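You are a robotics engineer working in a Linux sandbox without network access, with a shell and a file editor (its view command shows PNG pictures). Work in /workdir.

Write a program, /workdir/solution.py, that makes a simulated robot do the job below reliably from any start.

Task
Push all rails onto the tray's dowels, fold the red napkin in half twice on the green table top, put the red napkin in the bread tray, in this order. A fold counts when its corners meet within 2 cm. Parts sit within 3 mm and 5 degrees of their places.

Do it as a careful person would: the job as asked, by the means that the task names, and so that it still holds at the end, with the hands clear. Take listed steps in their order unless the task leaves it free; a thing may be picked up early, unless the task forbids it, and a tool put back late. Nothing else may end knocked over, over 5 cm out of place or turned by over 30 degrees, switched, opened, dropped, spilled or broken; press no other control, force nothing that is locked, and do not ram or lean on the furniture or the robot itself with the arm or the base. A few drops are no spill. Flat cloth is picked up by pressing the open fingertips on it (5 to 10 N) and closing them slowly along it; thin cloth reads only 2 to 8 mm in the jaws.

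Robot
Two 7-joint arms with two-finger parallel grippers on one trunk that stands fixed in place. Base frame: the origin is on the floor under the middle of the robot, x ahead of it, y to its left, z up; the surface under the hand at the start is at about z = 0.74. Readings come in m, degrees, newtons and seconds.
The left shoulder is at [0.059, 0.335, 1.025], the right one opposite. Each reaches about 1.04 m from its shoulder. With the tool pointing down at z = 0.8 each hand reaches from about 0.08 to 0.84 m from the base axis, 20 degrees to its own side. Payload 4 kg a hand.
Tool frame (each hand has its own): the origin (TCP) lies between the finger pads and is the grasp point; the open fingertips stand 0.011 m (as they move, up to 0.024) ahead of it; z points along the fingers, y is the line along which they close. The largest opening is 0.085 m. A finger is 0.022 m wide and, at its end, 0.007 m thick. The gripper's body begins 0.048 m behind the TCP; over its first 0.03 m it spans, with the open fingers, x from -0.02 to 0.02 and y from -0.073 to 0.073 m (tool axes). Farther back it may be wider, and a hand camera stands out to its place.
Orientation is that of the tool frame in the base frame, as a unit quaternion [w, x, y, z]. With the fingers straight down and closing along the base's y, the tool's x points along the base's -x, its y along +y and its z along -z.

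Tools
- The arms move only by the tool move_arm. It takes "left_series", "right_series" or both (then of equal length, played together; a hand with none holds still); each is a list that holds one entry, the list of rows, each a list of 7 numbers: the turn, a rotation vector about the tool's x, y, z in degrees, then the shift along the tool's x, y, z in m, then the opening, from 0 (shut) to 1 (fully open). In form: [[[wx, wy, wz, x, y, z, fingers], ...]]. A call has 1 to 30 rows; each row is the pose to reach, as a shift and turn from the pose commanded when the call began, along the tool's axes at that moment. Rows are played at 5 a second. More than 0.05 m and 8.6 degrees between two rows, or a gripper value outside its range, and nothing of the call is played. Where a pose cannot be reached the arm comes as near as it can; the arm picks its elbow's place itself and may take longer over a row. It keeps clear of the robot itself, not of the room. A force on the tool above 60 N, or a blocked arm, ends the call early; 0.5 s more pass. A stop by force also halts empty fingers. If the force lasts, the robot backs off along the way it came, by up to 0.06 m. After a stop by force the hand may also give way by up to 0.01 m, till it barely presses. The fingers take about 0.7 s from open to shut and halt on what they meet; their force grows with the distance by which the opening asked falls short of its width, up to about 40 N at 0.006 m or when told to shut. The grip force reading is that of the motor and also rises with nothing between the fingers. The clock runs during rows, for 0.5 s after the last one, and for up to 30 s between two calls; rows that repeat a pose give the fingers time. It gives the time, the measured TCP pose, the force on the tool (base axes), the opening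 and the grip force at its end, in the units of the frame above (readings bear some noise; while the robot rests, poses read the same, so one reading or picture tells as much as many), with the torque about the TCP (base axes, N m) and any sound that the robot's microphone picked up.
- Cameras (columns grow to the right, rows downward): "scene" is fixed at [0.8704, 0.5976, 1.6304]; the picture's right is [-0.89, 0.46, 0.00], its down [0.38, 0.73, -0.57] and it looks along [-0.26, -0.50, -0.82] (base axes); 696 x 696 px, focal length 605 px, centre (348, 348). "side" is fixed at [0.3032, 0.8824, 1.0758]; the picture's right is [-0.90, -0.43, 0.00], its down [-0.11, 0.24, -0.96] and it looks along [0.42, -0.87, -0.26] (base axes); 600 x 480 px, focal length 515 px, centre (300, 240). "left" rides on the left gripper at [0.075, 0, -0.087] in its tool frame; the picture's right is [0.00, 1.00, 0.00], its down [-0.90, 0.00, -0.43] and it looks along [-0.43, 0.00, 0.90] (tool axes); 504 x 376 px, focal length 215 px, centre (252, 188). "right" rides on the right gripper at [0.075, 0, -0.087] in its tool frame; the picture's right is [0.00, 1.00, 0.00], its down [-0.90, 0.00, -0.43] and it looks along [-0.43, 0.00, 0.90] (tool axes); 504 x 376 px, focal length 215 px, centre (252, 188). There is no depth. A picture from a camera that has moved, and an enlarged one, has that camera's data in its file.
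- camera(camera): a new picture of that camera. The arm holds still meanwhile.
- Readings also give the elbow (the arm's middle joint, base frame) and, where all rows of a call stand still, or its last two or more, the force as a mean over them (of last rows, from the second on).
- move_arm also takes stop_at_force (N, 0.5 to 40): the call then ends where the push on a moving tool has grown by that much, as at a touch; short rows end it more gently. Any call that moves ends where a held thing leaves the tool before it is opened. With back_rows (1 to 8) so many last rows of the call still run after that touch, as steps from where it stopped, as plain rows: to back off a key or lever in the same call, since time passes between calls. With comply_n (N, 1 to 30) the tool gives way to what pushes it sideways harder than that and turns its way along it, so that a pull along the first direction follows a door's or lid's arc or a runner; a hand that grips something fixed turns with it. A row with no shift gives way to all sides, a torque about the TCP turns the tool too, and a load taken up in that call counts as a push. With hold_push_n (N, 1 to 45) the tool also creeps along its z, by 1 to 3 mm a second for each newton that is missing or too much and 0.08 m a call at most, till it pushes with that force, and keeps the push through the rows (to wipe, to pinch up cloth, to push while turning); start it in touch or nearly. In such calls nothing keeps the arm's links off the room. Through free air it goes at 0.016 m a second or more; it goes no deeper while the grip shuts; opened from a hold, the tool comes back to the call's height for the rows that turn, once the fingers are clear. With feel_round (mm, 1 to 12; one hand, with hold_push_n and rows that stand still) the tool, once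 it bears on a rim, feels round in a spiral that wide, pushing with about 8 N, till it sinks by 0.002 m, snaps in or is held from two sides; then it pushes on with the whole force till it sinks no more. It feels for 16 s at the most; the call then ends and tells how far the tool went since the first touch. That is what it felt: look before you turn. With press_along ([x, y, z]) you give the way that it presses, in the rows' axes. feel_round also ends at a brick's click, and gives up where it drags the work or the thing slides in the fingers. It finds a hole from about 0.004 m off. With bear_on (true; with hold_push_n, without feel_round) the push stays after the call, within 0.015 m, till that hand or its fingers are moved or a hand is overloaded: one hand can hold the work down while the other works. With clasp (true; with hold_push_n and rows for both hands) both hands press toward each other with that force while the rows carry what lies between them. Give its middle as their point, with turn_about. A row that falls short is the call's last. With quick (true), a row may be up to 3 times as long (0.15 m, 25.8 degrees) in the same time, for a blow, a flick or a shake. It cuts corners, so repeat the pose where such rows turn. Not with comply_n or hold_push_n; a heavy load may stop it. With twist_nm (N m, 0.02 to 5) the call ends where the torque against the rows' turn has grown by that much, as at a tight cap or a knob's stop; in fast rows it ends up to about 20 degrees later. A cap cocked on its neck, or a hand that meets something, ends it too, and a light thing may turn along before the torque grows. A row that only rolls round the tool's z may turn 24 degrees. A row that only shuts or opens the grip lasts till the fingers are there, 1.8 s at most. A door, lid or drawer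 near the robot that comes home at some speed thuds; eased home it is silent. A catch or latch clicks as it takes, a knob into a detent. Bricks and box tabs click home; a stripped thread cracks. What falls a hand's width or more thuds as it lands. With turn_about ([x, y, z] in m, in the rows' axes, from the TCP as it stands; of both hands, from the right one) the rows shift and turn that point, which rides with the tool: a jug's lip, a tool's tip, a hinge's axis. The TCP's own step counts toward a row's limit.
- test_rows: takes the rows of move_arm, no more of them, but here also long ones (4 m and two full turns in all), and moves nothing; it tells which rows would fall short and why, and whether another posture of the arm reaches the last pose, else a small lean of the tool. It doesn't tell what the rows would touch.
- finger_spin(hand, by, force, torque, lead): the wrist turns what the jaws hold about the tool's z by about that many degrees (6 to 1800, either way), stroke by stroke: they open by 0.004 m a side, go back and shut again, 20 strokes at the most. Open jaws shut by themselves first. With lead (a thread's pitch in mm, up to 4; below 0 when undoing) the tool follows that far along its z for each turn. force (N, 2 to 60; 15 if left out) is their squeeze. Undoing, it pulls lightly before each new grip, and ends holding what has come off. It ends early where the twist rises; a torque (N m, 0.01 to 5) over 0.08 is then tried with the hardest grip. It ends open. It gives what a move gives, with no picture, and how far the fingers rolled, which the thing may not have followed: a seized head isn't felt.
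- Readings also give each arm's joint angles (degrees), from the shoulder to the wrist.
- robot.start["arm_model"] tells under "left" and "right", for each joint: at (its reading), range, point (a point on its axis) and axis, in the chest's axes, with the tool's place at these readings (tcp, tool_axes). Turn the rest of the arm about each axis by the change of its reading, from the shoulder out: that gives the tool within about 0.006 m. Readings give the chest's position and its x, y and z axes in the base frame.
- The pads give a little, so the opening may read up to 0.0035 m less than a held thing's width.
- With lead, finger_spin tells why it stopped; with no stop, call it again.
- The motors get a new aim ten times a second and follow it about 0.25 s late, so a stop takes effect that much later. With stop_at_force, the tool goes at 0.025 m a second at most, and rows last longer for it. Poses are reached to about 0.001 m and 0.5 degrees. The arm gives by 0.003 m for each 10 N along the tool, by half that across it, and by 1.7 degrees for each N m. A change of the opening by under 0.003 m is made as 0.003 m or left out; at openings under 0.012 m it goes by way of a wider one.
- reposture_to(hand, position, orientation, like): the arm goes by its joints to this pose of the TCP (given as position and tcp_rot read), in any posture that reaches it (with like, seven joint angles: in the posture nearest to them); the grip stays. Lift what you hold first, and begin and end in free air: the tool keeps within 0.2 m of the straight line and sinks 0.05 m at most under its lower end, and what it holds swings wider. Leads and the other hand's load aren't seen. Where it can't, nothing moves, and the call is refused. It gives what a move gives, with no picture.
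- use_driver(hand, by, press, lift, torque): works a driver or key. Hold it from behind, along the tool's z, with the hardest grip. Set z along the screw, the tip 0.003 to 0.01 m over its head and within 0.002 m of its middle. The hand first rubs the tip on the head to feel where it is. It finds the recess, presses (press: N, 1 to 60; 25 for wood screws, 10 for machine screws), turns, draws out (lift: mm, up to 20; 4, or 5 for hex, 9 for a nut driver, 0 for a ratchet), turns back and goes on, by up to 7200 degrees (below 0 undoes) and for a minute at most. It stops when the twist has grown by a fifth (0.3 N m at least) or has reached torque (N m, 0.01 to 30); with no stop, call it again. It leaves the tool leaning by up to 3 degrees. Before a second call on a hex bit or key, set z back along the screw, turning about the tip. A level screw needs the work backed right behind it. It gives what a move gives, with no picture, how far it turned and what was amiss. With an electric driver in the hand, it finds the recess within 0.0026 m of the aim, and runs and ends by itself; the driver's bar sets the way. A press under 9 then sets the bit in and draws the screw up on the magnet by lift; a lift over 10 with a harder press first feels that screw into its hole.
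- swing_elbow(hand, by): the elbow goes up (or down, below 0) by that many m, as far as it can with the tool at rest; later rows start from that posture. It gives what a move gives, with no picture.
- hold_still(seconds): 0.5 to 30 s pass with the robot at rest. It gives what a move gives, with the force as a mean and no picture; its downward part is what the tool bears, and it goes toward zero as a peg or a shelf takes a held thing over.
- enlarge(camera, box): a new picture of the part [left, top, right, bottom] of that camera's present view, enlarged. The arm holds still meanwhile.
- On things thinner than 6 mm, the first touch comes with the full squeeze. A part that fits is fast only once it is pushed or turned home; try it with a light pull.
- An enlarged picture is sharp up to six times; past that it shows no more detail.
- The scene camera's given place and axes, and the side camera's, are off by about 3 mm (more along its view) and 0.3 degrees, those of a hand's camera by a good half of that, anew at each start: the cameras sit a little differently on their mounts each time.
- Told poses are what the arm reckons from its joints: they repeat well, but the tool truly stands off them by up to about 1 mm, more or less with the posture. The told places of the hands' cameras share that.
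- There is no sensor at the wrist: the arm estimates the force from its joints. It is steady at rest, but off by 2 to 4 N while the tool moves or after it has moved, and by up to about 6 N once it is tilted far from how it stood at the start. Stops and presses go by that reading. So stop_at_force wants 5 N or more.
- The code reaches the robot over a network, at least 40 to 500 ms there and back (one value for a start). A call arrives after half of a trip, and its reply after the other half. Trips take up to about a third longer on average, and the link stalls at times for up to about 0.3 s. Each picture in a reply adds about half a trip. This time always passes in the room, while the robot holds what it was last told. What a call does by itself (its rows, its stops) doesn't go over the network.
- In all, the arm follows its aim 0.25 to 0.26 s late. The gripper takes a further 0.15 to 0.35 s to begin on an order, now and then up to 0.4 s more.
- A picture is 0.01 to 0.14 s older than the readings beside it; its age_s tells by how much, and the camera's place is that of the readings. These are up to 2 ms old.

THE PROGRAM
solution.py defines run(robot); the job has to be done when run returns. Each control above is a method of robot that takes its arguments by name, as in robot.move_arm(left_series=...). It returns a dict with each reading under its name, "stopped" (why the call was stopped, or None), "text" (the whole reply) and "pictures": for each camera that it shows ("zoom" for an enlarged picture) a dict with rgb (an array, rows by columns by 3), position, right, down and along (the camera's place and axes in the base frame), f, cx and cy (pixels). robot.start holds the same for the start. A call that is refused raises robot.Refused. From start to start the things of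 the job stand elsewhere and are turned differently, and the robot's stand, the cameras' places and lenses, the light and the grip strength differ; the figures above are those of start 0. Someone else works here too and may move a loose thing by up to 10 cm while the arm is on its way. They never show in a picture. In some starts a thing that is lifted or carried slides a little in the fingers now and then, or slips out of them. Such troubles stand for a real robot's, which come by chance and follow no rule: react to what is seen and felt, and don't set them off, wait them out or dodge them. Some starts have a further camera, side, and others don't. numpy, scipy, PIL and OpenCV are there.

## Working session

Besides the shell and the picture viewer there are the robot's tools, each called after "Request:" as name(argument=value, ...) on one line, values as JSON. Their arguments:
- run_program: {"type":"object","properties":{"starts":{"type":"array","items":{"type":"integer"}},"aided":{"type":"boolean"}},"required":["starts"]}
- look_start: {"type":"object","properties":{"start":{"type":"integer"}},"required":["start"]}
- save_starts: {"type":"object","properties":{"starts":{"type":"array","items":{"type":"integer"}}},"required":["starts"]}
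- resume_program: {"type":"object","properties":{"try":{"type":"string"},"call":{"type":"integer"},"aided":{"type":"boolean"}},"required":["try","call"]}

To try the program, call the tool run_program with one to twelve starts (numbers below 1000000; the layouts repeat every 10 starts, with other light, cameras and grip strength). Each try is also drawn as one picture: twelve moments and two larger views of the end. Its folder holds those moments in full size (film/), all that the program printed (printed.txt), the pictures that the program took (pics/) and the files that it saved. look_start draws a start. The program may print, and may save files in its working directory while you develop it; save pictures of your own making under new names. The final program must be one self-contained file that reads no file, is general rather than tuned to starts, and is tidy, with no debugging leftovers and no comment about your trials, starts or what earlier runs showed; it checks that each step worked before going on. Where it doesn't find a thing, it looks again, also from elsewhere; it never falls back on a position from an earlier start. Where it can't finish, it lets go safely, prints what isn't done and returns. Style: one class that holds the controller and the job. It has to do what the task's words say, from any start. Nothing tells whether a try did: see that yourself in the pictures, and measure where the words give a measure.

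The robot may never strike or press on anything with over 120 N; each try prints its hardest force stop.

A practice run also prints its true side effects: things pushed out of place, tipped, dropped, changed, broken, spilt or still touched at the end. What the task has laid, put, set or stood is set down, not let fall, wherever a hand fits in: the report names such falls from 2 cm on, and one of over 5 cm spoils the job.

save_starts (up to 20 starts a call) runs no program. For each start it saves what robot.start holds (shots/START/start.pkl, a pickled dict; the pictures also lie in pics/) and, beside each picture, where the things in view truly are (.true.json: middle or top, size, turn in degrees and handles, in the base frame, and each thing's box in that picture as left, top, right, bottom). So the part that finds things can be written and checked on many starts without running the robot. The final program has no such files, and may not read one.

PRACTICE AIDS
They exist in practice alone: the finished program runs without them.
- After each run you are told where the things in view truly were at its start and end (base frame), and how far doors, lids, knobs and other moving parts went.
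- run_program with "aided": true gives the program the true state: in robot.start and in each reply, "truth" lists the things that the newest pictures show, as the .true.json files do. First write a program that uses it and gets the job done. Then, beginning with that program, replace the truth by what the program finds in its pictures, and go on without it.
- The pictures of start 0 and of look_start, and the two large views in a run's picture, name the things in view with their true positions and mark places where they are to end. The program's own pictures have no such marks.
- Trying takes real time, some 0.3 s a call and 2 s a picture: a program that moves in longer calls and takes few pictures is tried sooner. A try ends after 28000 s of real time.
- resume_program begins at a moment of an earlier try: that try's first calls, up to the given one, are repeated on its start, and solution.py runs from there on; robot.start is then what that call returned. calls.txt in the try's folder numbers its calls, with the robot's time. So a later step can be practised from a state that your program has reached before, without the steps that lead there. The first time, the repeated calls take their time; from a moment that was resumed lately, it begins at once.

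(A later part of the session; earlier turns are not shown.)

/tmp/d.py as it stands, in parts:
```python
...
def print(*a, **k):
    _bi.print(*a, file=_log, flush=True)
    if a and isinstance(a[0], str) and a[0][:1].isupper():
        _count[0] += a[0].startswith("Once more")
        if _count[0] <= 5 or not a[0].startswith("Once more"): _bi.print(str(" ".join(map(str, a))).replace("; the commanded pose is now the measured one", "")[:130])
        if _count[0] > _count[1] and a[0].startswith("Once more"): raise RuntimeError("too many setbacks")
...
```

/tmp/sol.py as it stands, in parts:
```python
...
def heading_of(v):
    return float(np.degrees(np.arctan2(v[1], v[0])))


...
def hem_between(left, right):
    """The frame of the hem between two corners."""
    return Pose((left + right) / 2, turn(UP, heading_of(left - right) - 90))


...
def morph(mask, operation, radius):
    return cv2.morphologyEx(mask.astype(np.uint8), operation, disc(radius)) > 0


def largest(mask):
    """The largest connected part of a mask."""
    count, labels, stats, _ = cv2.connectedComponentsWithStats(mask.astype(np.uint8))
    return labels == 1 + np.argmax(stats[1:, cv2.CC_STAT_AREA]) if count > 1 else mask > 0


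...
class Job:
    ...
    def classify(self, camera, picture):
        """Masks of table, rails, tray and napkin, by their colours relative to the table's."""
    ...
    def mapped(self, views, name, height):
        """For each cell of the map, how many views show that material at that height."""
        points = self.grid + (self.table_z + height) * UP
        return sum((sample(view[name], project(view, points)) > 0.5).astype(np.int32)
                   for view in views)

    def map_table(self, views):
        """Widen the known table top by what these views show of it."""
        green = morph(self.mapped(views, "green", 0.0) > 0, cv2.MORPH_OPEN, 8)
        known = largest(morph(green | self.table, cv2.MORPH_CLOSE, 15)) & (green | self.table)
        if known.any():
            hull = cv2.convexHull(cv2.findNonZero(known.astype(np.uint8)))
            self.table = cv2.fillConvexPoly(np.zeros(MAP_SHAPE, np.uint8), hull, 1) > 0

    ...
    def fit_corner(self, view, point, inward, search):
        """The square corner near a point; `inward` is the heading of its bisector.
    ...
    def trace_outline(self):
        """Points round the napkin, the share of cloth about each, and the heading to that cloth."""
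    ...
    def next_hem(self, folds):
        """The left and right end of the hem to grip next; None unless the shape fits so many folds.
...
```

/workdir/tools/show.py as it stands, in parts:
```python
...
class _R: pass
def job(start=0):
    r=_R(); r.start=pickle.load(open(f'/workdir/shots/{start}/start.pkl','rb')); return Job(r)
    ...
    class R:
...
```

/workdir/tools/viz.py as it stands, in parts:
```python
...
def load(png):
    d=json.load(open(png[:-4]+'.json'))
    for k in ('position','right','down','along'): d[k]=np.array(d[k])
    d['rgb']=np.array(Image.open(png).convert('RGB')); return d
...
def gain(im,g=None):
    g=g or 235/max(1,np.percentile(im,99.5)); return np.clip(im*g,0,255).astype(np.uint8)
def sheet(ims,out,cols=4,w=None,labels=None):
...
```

View /tmp/m.png

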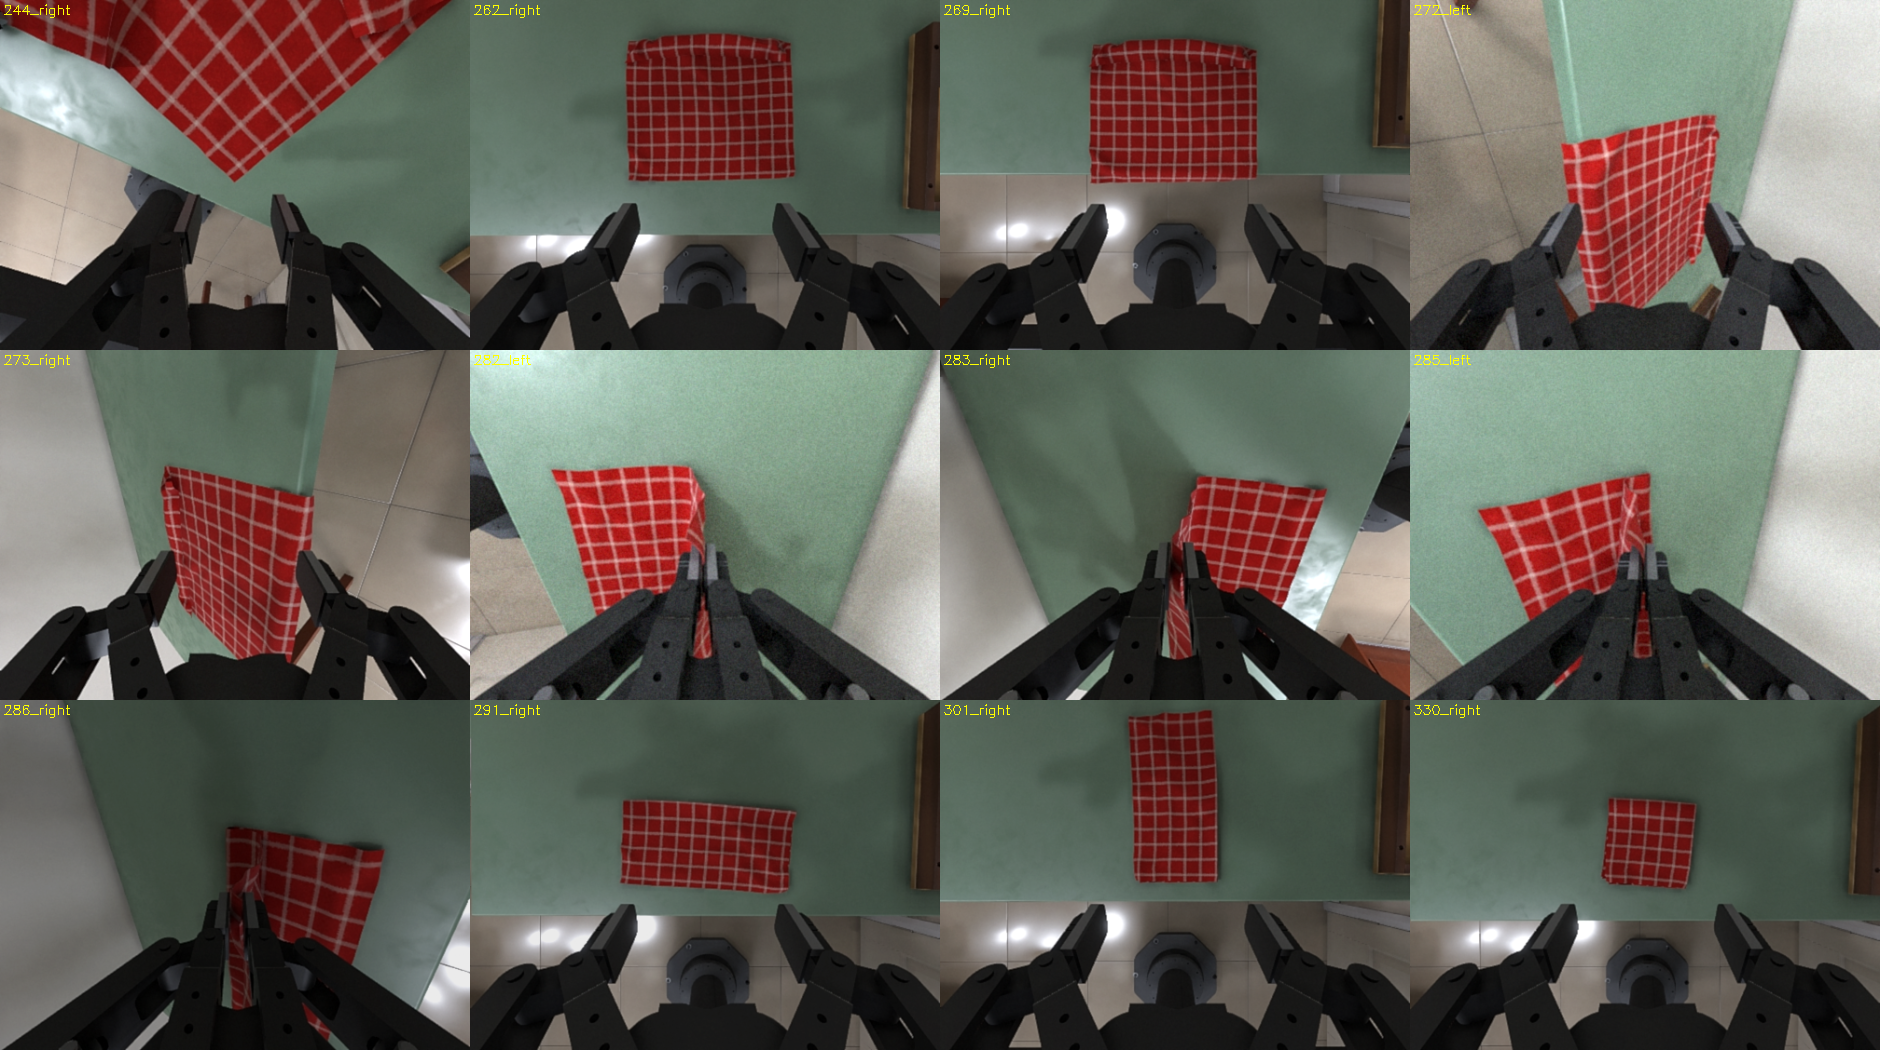

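```bash
cd /workdir; cat > /tmp/t4.py <<'E'
import sys; sys.path.insert(0,'/workdir/tools')
from show import *
np.set_printoptions(precision=2,suppress=True,linewidth=200)
ims=[];labs=[]
for d in sorted(glob.glob('/workdir/runs/08[145]_*')):
    run=os.path.basename(d); n=int(run.split('start')[1])
    j=job(0)
    fs=sorted(glob.glob(d+'/pics/*.png')); cams=[os.path.basename(f)[4:-4] for f in fs]
    L=lambda f: j.classify(os.path.basename(f)[4:-4],viz.load(f))
    first=[L(f) for f in fs[4:12] if not f.endswith('zoom.png') and not f.endswith('side.png')]
    j.map_table(first)
    out=[]
    for i in range(len(fs)):
        if cams[i:i+7]==['left','right']*3+['right']:
            v=L(fs[i+6]); v['gripper']=np.zeros(v['light'].shape,bool)
            j.cover=largest(morph(j.mapped([v],'napkin',0.003)>0,cv2.MORPH_OPEN,2)); j.crease=180
            for folds in (1,2):
                if j.next_hem(folds) is not None:
                    pts=j.grid[j.cover][:,:2]; box=np.c_[cv2.boxPoints(cv2.minAreaRect(np.float32(pts))),np.full(4,.74)]
                    near=box[np.argsort(box[:,0])[:2]]; near=near[np.argsort(-near[:,1])]; hem=hem_between(*near)
                    cs=[j.fit_corner(v,e,heading_of(hem.R[:,0])-45*s,0.012) for e,s in zip(near,(1,-1))]
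                    ring=j.trace_outline()[0]
                    out.append('F%d fit %s pat %s d %s'%(folds,np.array([c.fit for c in cs]),np.array([c.pattern for c in cs]),np.array([1000*np.linalg.norm(ring-e,axis=1).min() for e in near]).round()))
    print(run,*out,sep='  ')
E
python3 /tmp/t4.py
```

```text
081_start100  F1 fit [0.97 0.94] pat [0.91 0.9 ] d [4. 3.]  F2 fit [0.88 0.93] pat [0.81 0.29] d [6. 6.]
081_start101  F1 fit [0.87 0.96] pat [0.89 0.85] d [5. 4.]  F2 fit [0.86 0.92] pat [0.54 0.36] d [6. 7.]
081_start102  F1 fit [0.88 0.9 ] pat [0.9 0.9] d [4. 3.]  F2 fit [0.87 0.93] pat [0.56 0.29] d [6. 4.]
081_start103  F1 fit [0.86 0.87] pat [0.89 0.86] d [6. 4.]  F2 fit [0.86 0.93] pat [0.66 0.32] d [5. 5.]
081_start104  F1 fit [0.81 0.84] pat [0.91 0.88] d [6. 9.]  F1 fit [0.79 0.94] pat [0.27 0.31] d [6. 5.]  F2 fit [0.79 0.94] pat [0.27 0.31] d [6. 5.]
081_start105  F1 fit [0.84 0.97] pat [0.92 0.87] d [4. 3.]  F2 fit [0.81 0.92] pat [0.47 0.3 ] d [5. 5.]
081_start106  F1 fit [0.85 0.92] pat [0.88 0.88] d [5. 5.]  F2 fit [0.83 0.9 ] pat [0.78 0.26] d [7. 6.]
081_start107  F1 fit [0.9 0.9] pat [0.88 0.82] d [7. 7.]  F2 fit [0.89 0.91] pat [0.49 0.35] d [4. 4.]
081_start108  F1 fit [0.87 0.87] pat [0.86 0.86] d [6. 6.]  F2 fit [0.81 0.9 ] pat [0.55 0.24] d [5. 4.]
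081_start109  F1 fit [0.93 0.96] pat [0.9  0.89] d [4. 8.]  F2 fit [0.85 0.95] pat [0.74 0.29] d [8. 5.]
081_start114  F1 fit [0.92 0.91] pat [0.89 0.9 ] d [5. 5.]  F2 fit [0.91 0.9 ] pat [0.88 0.29] d [6. 4.]
081_start116  F1 fit [0.82 0.89] pat [0.84 0.83] d [5. 3.]  F2 fit [0.76 0.9 ] pat [0.77 0.28] d [8. 6.]
084_start120  F1 fit [0.89 0.88] pat [0.87 0.85] d [6. 4.]  F2 fit [0.9  0.92] pat [0.62 0.33] d [5. 4.]
084_start121  F1 fit [0.86 0.86] pat [0.88 0.86] d [6. 4.]  F2 fit [0.86 0.9 ] pat [0.8  0.28] d [5. 6.]
084_start122  F1 fit [0.87 0.9 ] pat [0.88 0.86] d [4. 3.]  F2 fit [0.85 0.87] pat [0.67 0.28] d [7. 6.]
084_start123  F1 fit [0.89 0.91] pat [0.91 0.91] d [6. 4.]  F1 fit [0.9 0.9] pat [0.89 0.9 ] d [ 8. 10.]  F2 fit [0.8  0.91] pat [0.72 0.25] d [8. 7.]
084_start124  F1 fit [0.96 0.87] pat [0.9 0.9] d [9. 5.]  F2 fit [0.92 0.9 ] pat [0.75 0.28] d [5. 5.]
084_start125  F1 fit [0.86 0.88] pat [0.89 0.86] d [6. 4.]  F2 fit [0.81 0.93] pat [0.57 0.25] d [8. 7.]
084_start126  F1 fit [0.83 0.91] pat [0.89 0.86] d [7. 4.]  F2 fit [0.78 0.95] pat [0.42 0.3 ] d [9. 3.]
084_start127  F1 fit [0.93 0.93] pat [0.9 0.9] d [4. 4.]  F2 fit [0.91 0.92] pat [0.73 0.33] d [5. 3.]
084_start128  F1 fit [0.88 0.86] pat [0.91 0.9 ] d [5. 4.]  F2 fit [0.83 0.89] pat [0.8 0.3] d [7. 6.]
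084_start129  F1 fit [0.78 0.92] pat [0.91 0.87] d [7. 8.]  F2 fit [0.83 0.87] pat [0.59 0.31] d [5. 4.]
084_start134  F1 fit [0.9  0.88] pat [0.89 0.9 ] d [2. 5.]  F2 fit [0.78 0.88] pat [0.89 0.26] d [6. 6.]
084_start136  F1 fit [0.85 0.88] pat [0.9  0.88] d [5. 4.]  F2 fit [0.9  0.86] pat [0.85 0.27] d [7. 6.]
085_start200  F1 fit [0.88 0.94] pat [0.9  0.53] d [6. 4.]  F2 fit [0.87 0.92] pat [0.48 0.3 ] d [5. 4.]
085_start201  F1 fit [0.92 0.95] pat [0.86 0.85] d [4. 3.]  F2 fit [0.86 0.91] pat [0.56 0.29] d [5. 4.]
085_start202  F1 fit [0.88 0.87] pat [0.87 0.88] d [6. 4.]  F2 fit [0.85 0.9 ] pat [0.87 0.29] d [6. 6.]
085_start203  F1 fit [0.89 0.88] pat [0.9  0.89] d [6. 3.]  F2 fit [0.82 0.9 ] pat [0.86 0.27] d [7. 5.]
085_start204  F1 fit [0.86 0.66] pat [0.89 0.69] d [ 7. 13.]  F2 fit [0.67 0.8 ] pat [0.8  0.26] d [11. 11.]
085_start205  F1 fit [0.86 0.89] pat [0.89 0.88] d [6. 6.]  F2 fit [0.9  0.89] pat [0.47 0.31] d [6. 5.]
085_start206  F1 fit [0.83 0.87] pat [0.86 0.86] d [6. 3.]  F2 fit [0.87 0.89] pat [0.81 0.24] d [5. 3.]
085_start207  F1 fit [0.95 0.91] pat [0.89 0.89] d [5. 8.]  F2 fit [0.86 0.9 ] pat [0.85 0.28] d [5. 5.]
085_start208  F1 fit [0.89 0.89] pat [0.89 0.59] d [8. 6.]  F2 fit [0.84 0.9 ] pat [0.43 0.34] d [6. 6.]
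085_start209  F1 fit [0.78 0.91] pat [0.89 0.9 ] d [7. 6.]  F2 fit [0.79 0.92] pat [0.65 0.27] d [8. 5.]
085_start214  F1 fit [0.89 0.75] pat [0.86 0.37] d [ 6. 10.]  F2 fit [0.69 0.89] pat [0.27 0.84] d [7. 8.]
085_start219  F1 fit [0.85 0.85] pat [0.9  0.89] d [5. 7.]  F2 fit [0.84 0.94] pat [0.85 0.29] d [6. 5.]
```

```bash
cd /workdir; cat > /tmp/t5.py <<'E'
import sys; sys.path.insert(0,'/workdir/tools')
from show import *
ims=[];labs=[]
for run in ['085_start200','085_start208','085_start214','085_start204','085_start209','081_start104']:
    d='/workdir/runs/'+run; j=job(0)
    fs=sorted(glob.glob(d+'/pics/*.png')); cams=[os.path.basename(f)[4:-4] for f in fs]
    for i in range(len(fs)):
        if cams[i:i+7]==['left','right']*3+['right']:
            im=viz.gain(viz.load(fs[i+6])['rgb'])[80:230,150:360]
            ims.append(cv2.resize(im,None,fx=3,fy=3,interpolation=cv2.INTER_CUBIC)); labs.append(run+' '+os.path.basename(fs[i+6]))
viz.sheet(ims,'/tmp/m.png',4,480,labs)
E
python3 /tmp/t5.py
```

```text
(no output)
```

View /tmp/m.png

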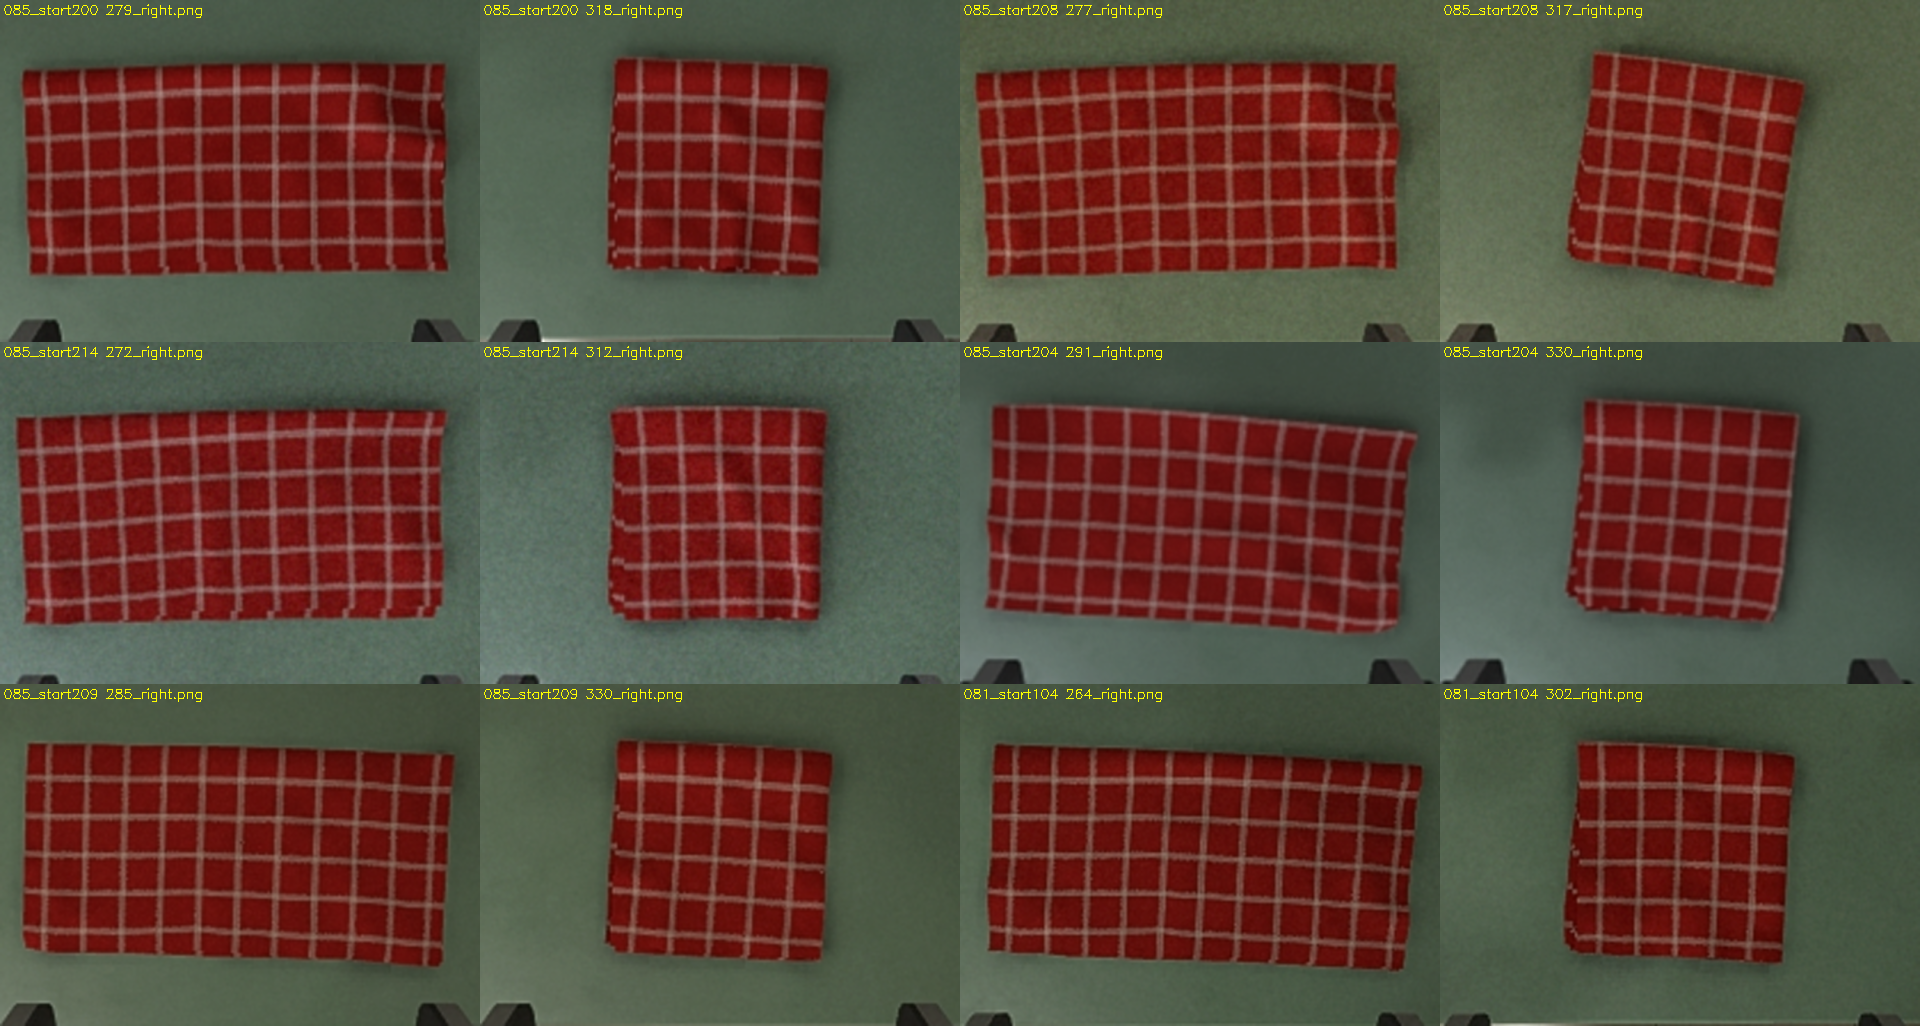

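```bash
cd /workdir; cat tools/naps.py | head -30; grep -n "^ *[<>] \|Once more" runs/084_start123/log.txt | awk '{$1=$1};1' | cut -c1-110 | sed -n '/measure_bench/,$p' | grep -v "^[0-9]*: *<" | head -70; python3 tools/naps.py 084_start123
```

```text
"""tools/naps.py RUN [first] [count]: top views at each view_napkin, with the true corners"""
import sys,re,ast; sys.path.insert(0,'/workdir/tools')
from show import *
run=os.path.basename(glob.glob(f'/workdir/runs/{sys.argv[1]}*')[0]); a=int(sys.argv[2]) if len(sys.argv)>2 else 0; n=int(sys.argv[3]) if len(sys.argv)>3 else 12
L=open(f'/workdir/runs/{run}/log.txt').read().split('\n'); ims=[];lab=[]
for i,l in enumerate(L):
    m=re.match(r' *< view_napkin.*call (\d+)',l)
    if m: 
        t=re.search(r'napkin (\[\[.*\]\])',L[i+2]); ims.append((int(m[1]),np.array(ast.literal_eval(t[1]))/1000 if t else []))
out=[]
for call,t in ims[a:a+n]:
    v=viz.load(pic(run,call)); x0,y0=0.46,v['position'][1]-0.22
    im=np.ascontiguousarray(viz.gain(viz.top(v,0.742,x0,x0+0.46,y0,y0+0.44,0.00125)))
    for p in t: cv2.circle(im,(int((p[1]-y0)*800),int((p[0]-x0)*800)),4,(255,255,0),1)
    out.append(im[::-1,::-1]); lab.append(call)
viz.sheet(out,'/tmp/m.png',min(len(out),5),None,lab)
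421:> drape (view) [call 197 t=294]
424:> spread (view, 0) [call 197 t=294]
426: > pinch ({left: ([ 0.617 -0.041 0.742], -65.5679, 0.9209, 0.9121661), right: ([ 0.688 -0.262 0.742], 102.
437: > hang () [call 206 t=316]
443: > lay_out () [call 210 t=323]
455:> drag (P([ 0.6271 -0.0085 0.74 ]|[4.4 0. 0. ]), -0.0160) [call 217 t=340]
467:> fold (P([ 0.4839 -0.0009 0.74 ]|[-1.4 0. 0. ]), 0.3156) [call 224 t=354]
468: > scoop (P([ 0.4839 -0.0009 0.74 ]|[-1.4 0. 0. ]), 0.3156, {left: 0.1338, right: -0.1338}, -0.0000) [call
500:> drag (P([ 0.6385 -0.1605 0.74 ]|[90. 0. 0.]), 0.0350) [call 246 t=395]
510:> drag (P([ 0.5324 -0.038 0.74 ]|[15.6 0. 0. ]), 0.0350) [call 252 t=411]
520:> drag (P([ 0.532 -0.0155 0.74 ]|[5.9 0. 0. ]), -0.0180) [call 258 t=421]
530:> fold (P([ 0.4795 -0.0016 0.74 ]|[1.7 0. 0. ]), 0.1493) [call 264 t=431]
531: > scoop (P([ 0.4795 -0.0016 0.74 ]|[1.7 0. 0. ]), 0.1493, {left: 0.0507, right: -0.0507}, 17) [call 264 t
548:Once more: the lower edge does not lie flat
549:> lay_out () [call 277 t=457]
562:> drag (P([0.5526 0.0112 0.74 ]|[-1. 0. 0.]), -0.0150) [call 287 t=485]
573:> drape (view) [call 293 t=496]
576:> spread (view, 1) [call 293 t=496]
578: > pinch ({left: ([0.506 0.089 0.742], -49.7794, 0.8040, 0.9040009)}) [call 293 t=496]
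585: > hang () [call 298 t=509]
589: > lay_out () [call 301 t=514]
600:> drape (view) [call 309 t=532]
603:> spread (view, 0) [call 309 t=532]
605: > pinch ({left: ([0.602 0.1 0.74 ], -88.663895, 0.0000, 0.0000), right: ([ 0.586 -0.116 0.74 ], 81.719696
616: > hang () [call 318 t=557]
622: > lay_out () [call 322 t=564]
633:> drape (view) [call 329 t=580]
636:> spread (view, 0) [call 329 t=580]
638: > pinch ({left: ([0.822 0.102 0.74 ], -70.13665, 0.0000, 0.0000), right: ([ 0.87 -0.104 0.74 ], 152.85031
649: > hang () [call 338 t=610]
655: > lay_out () [call 342 t=619]
667:> drape (view) [call 350 t=636]
670:> spread (view, 0) [call 350 t=636]
672: > pinch ({left: ([0.609 0.057 0.742], -12.8715, 0.9010, 0.84561), right: ([ 0.74 -0.124 0.74 ], 66.96724,
683: > hang () [call 359 t=656]
689: > lay_out () [call 363 t=663]
702:> drag (P([ 0.57 -0.0178 0.74 ]|[-3.4 0. 0. ]), -0.0160) [call 372 t=685]
714:> fold (P([ 0.4855 -0. 0.74 ]|[0. 0. 0.]), 0.3120) [call 379 t=700]
715: > scoop (P([ 0.4855 -0. 0.74 ]|[0. 0. 0.]), 0.3120, {left: 0.1320, right: -0.1320}, -0.0000) [call 379 t=
747:> drag (P([ 0.6384 -0.162 0.74 ]|[89.6 0. 0. ]), 0.0350) [call 401 t=740]
757:> drag (P([ 0.5377 -0.0074 0.74 ]|[3.7 0. 0. ]), -0.0180) [call 407 t=757]
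767:> fold (P([0.4829 0.001 0.74 ]|[0.5 0. 0. ]), 0.1581) [call 413 t=767]
768: > scoop (P([0.4829 0.001 0.74 ]|[0.5 0. 0. ]), 0.1581, {left: 0.0550, right: -0.0550}, 17) [call 413 t=76
802:> drag (P([ 0.7296 -0.0115 0.74 ]|[-178.5 0. 0. ]), 0.0350) [call 436 t=818]
814:> drag (P([0.5375 0.005 0.74 ]|[-2.5 0. 0. ]), -0.0200) [call 443 t=842]
825:> put_in_tray (P([0.4795 0.0015 0.74 ]|[0. 0. 0.]), 0.1611) [call 449 t=851]
826: > scoop (P([0.4795 0.0015 0.74 ]|[0. 0. 0.]), 0.1611, {right: 0.0000}, -11) [call 449 t=851]
```

View /tmp/m.png

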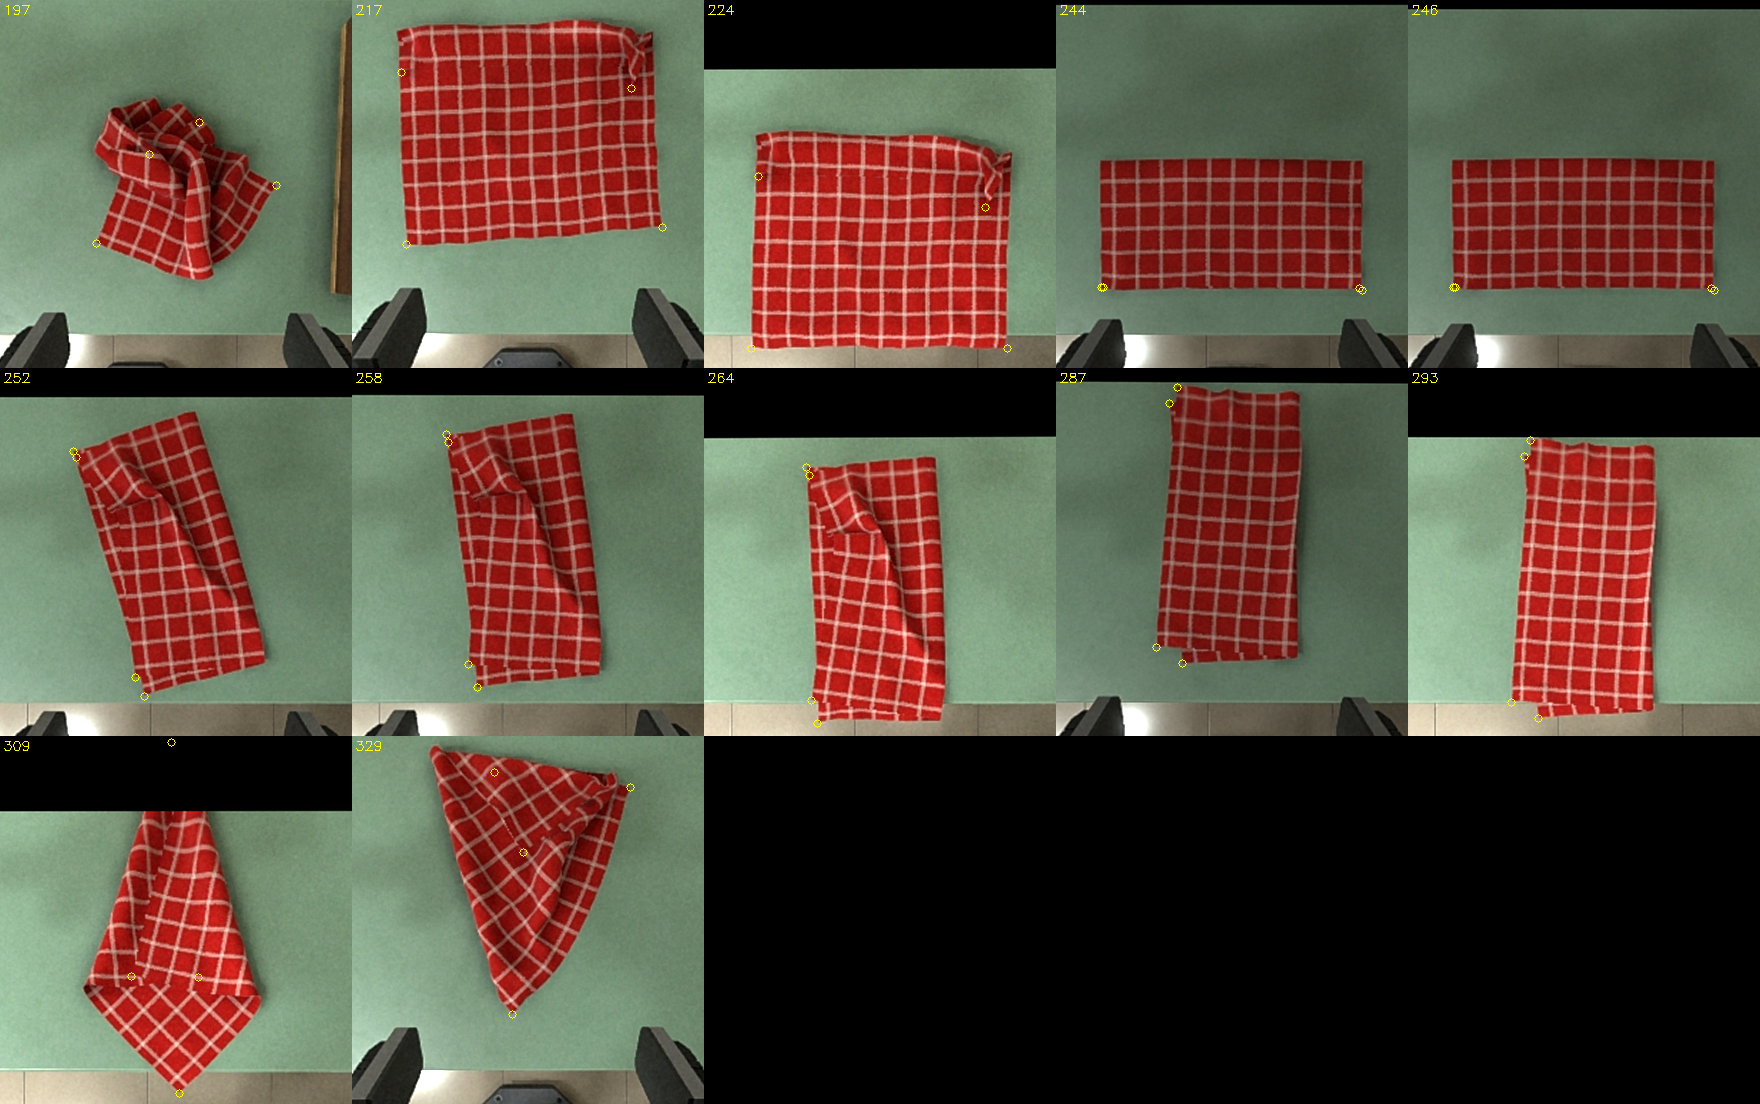

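```bash
cd /workdir; sed -n 498,512p runs/084_start123/log.txt | cut -c1-260; cat dev/trace.py | head -120
```

```text
   sides [0.16  0.324] fill 0.98 folds 1
   napkin [[560,162,743],[559,-161,743],[557,-164,742],[560,160,741]] open 0.5 pairs [  2   3 321 323 324 326]
> drag (P([ 0.6385 -0.1605  0.74  ]|[90.  0.  0.]), 0.0350)  [call 246 t=395]
      swivel [247] left -10 right 7 [-18.0, 41.3, 20.5] [3.3, 48.6, 16.6]
      swivel [248] left -10 right 7 [-18.0, 41.3, 20.5] [3.5, 45.3, 16.6]
      [248] row 8 (right hand): touch 
      swivel [249] left -10 right -17 [-18.0, 41.3, 20.5] [-9.9, 71.9, -74.9]
      swivel [250] left -10 right -17 [-18.0, 41.3, 20.5] [-9.5, 78.7, -74.1]
      swivel [251] left -10 right -7 [-18.0, 41.3, 20.5] [12.0, 50.8, -47.8]
< view_napkin = view [call 252 cpu 0.1]
   sides [0.164  0.3248] fill 0.95 folds 1
   napkin [[808,124,743],[533,50,741],[510,39,744],[816,128,741]] open 0.5 pairs [  9  25 284 293 309 318]
> drag (P([ 0.5324 -0.038   0.74  ]|[15.6  0.   0. ]), 0.0350)  [call 252 t=411]
      swivel [253] left -10 right -3 [-18.0, 41.3, 20.5] [-0.6, 56.0, -19.5]
      swivel [254] left -10 right -2 [-18.0, 41.3, 20.5] [-0.6, 52.8, -19.7]


# ======================= development tracing (not part of the final file)
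import time as _time, functools as _ft, traceback as _tb
np.set_printoptions(precision=4, suppress=True, linewidth=220)
import sys as _sys, builtins as _bi
_log = open("log.txt", "w")
_count = [0, 14]
def print(*a, **k):
    _bi.print(*a, file=_log, flush=True)
    if a and isinstance(a[0], str) and a[0][:1].isupper():
        _count[0] += a[0].startswith("Once more")
        if _count[0] <= 5 or not a[0].startswith("Once more"): _bi.print(str(" ".join(map(str, a))).replace("; the commanded pose is now the measured one", "")[:130])
        if _count[0] > _count[1] and a[0].startswith("Once more"): raise RuntimeError("too many setbacks")
def _swivel(out, h):
    w, x, y, z = out[h + "_tcp_rot"]; R = Rotation.from_quat([x, y, z, w]).as_matrix()
    a = unit(np.array(out[h + "_position"]) - WRIST * R[:, 2] - SHOULDER[h]); e = np.array(out[h + "_elbow"]) - SHOULDER[h]
    left = unit(np.cross(UP, a)); up = np.cross(a, left)
    return np.degrees(np.arctan2(SIDE[h] * e @ left, e @ up))
class _Spy:
    def __init__(s, r):
        s.job = None; s._r = r; s.start = r.start; s.Refused = r.Refused; s.n = 0; s.t = r.start.get("time", 0); s.truth = r.start.get("truth"); s.last = r.start
    def __getattr__(s, name):
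        f = getattr(s._r, name)
        def g(**k):
            if s.job is not None: _states[s.n] = _snap(s.job)
            s.n += 1
            try: out = f(**k)
            except s.Refused as e:
                print("      refused [%d]" % s.n, name, e); raise
            s.t = out.get("time", s.t)
            if out.get("truth") is not None: s.truth = out["truth"]
            if name in ("swing_elbow", "reposture_to"):
                print("      %s [%d] %s t=%.1f" % (name, s.n, k["hand"], s.t), *["%s %.0f" % (h, _swivel(out, h)) for h in HANDS], out[k["hand"] + "_position"], out[k["hand"] + "_joint angles"], out["stopped"])
            if name == "move_arm":
                s.last = out
                print("      swivel [%d]" % s.n, *["%s %.0f" % (h, _swivel(out, h)) for h in HANDS], *[out[h + "_joint angles"][4:] for h in HANDS])
                extra = [l for l in out["text"].split("\n") if l and not l.startswith(("stop", "time", "left_", "right_", "chest", "left joints", "right joints"))]
                if out["stopped"] or extra: print("      [%d] %s %s" % (s.n, (out["stopped"] or "").split("; the commanded")[0].replace("stopped in ", "").replace("the force on the tool changed by as much as was asked", "touch")[:110], str(extra)[:260] if extra else ""))
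            return out
        return g
def _fmt(x):
    if isinstance(x, Pose):
        e = Rotation.from_matrix(x.R).as_euler("ZYX", degrees=True)
        return "P(%s|%s)" % (np.round(x.p, 4), np.round(e, 1))
    if isinstance(x, dict): return "view" if "rgb" in x else "{%s}" % ", ".join("%s: %s" % (k, _fmt(v)) for k, v in x.items())
    if isinstance(x, (list, tuple)): return "(" + ", ".join(_fmt(i) for i in x[:8]) + ")"
    if isinstance(x, np.ndarray): return str(np.round(x, 4)) if x.size < 13 else "arr%s" % (x.shape,)
    if isinstance(x, float): return "%.4f" % x
    return str(x)
_depth = [0]
_left = dict(spread=5, drag=12, fold=5, put_in_tray=3)
def _wrap(name):
    f = getattr(Job, name)
    @_ft.wraps(f)
    def g(self, *a, **k):
        pad = "  " * _depth[0]
        _left[name] = _left.get(name, 999) - 1
        if _left[name] < 0: raise RuntimeError("dev limit on " + name)
        if name in _ENTER: print("%s> %s %s  [call %d t=%.0f]" % (pad, name, _fmt(a)[:200], self.robot.n, self.robot.t))
        _depth[0] += 1; t0 = _time.process_time()
        try:
            r = f(self, *a, **k)
        except Setback as e:
            print("%s! %s: %s [call %d]" % (pad, name, e, self.robot.n)); raise
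        finally:
            _depth[0] -= 1
        if r is not None or name not in _ENTER: print("%s< %s = %s [call %d cpu %.1f]" % (pad, name, _fmt(r)[:600], self.robot.n, _time.process_time() - t0))
        if name in _AFTER: _AFTER[name](self, pad, r, *a)
        return r
    setattr(Job, name, g)
def _true(self, name):
    return [t for t in (self.robot.truth or []) if name in t["name"] and "centre" in t]
def _tray(self, pad, r, *a):
    t = _true(self, "bread tray")
    if t and self.tray is not None: print(pad, "  tray", _fmt(self.tray), "err mm", np.round((self.tray.p - t[0]["centre"])[:2] * 1000, 1), "true yaw", t[0]["yaw"], "tilt", t[0]["tilt"], "table_z %.4f" % self.table_z)
def _rails(self, pad, r, *a):
    print(pad, "  true:", [(t["name"][0], t["centre"], t["yaw"], t["tilt"]) for t in _true(self, "rail")])
def _push(self, pad, r, goal):
    print(pad, '  off goal mm', np.round((self.pose('right').p - goal.p) * 1000, 1), self.now['right_ft_force'])
_ENTER = set("measure_tray slide_tray draw_tray_near put_tray_back pick_rail lay_rail fetch_rail seat_rail rescue_rail hand_over push_rail draw_off_dowel".split())
_AFTER = dict(find_tray=_tray, track_tray=_tray, measure_tray=_tray, find_rails=_rails, check_slots=lambda self, pad, r, *a: (print(pad, '  seated', self.seated), _rails(self, pad, r)), push_rail=_push, rescue_rail=_rails)
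def _napkin(self, pad, r=None, *a):
    if self.robot.truth is None: return
    t = [t for t in self.robot.truth if "own_corners" in t]
    if t:
        c = np.array(t[0]["own_corners"]); d = np.linalg.norm(c[:, None] - c, axis=-1) * 1000
        print(pad, "  napkin", str(np.round(c * 1000).astype(int).tolist()).replace(" ", ""), "open", t[0]["lies_open"], "pairs", np.sort(d[np.triu_indices(4, 1)]).astype(int))
def _viewed(self, pad, r, *a):
    sides = np.sort(cv2.minAreaRect(np.float32(self.grid[self.cover][:, :2]))[1])
    print(pad, "  sides", sides, "fill %.2f" % (self.cover.sum() * CELL ** 2 / sides.prod()), "folds", self.folds); _napkin(self, pad)
def _gaps(self, pad, r, *a): print(pad, "  gaps", [self.gap(h) for h in HANDS], _fmt(self.hold))
_ENTER |= set("spread drape hang pinch lay_out drag scoop fold put_in_tray".split())
_AFTER.update(view_napkin=_viewed, scoop=_gaps, pinch=_gaps, measure_bench=lambda self, pad, r: print(pad, "  bench", _fmt(self.bench)),
              lies_open=lambda *a: None, own_corners=lambda *a: None, lies_in_tray=lambda *a: None)
_fit = Job.fit_corner
def _fit_corner(self, view, point, inward, search):
    r = _fit(self, view, point, inward, search)
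    if search > 0.02: print("      lower corner", _fmt(r)); _napkin(self, "    ")
    return r
Job.fit_corner = _fit_corner
for _n in sorted(_ENTER | set(_AFTER) | set("calibrate fit_body find_hole rail_in_hand free_place".split())):
    if hasattr(Job, _n): _wrap(_n)
import pickle as _pk, zlib as _zl, base64 as _b64
_states = {}
def _snap(job):
    return _zl.compress(_pk.dumps({k: _plain(v) for k, v in vars(job).items() if k not in ("robot", "now", "grid")}), 1)
def _plain(v):
    if isinstance(v, tuple): return ("#", type(v).__name__, [_plain(i) for i in v])
    if isinstance(v, list): return [_plain(i) for i in v]
    if isinstance(v, dict): return {k: _plain(i) for k, i in v.items()}
    return v
def _rich(v):
    if isinstance(v, tuple): return tuple(map(_rich, v[2])) if v[1] == "tuple" else globals()[v[1]](*map(_rich, v[2]))
    if isinstance(v, list): return [_rich(i) for i in v]
    if isinstance(v, dict): return {k: _rich(i) for k, i in v.items()}
    return v
_RESUME = None
def _P(p, e): return Pose(np.array(p, float), Rotation.from_euler("ZYX", e, degrees=True).as_matrix())
def run(robot):
```

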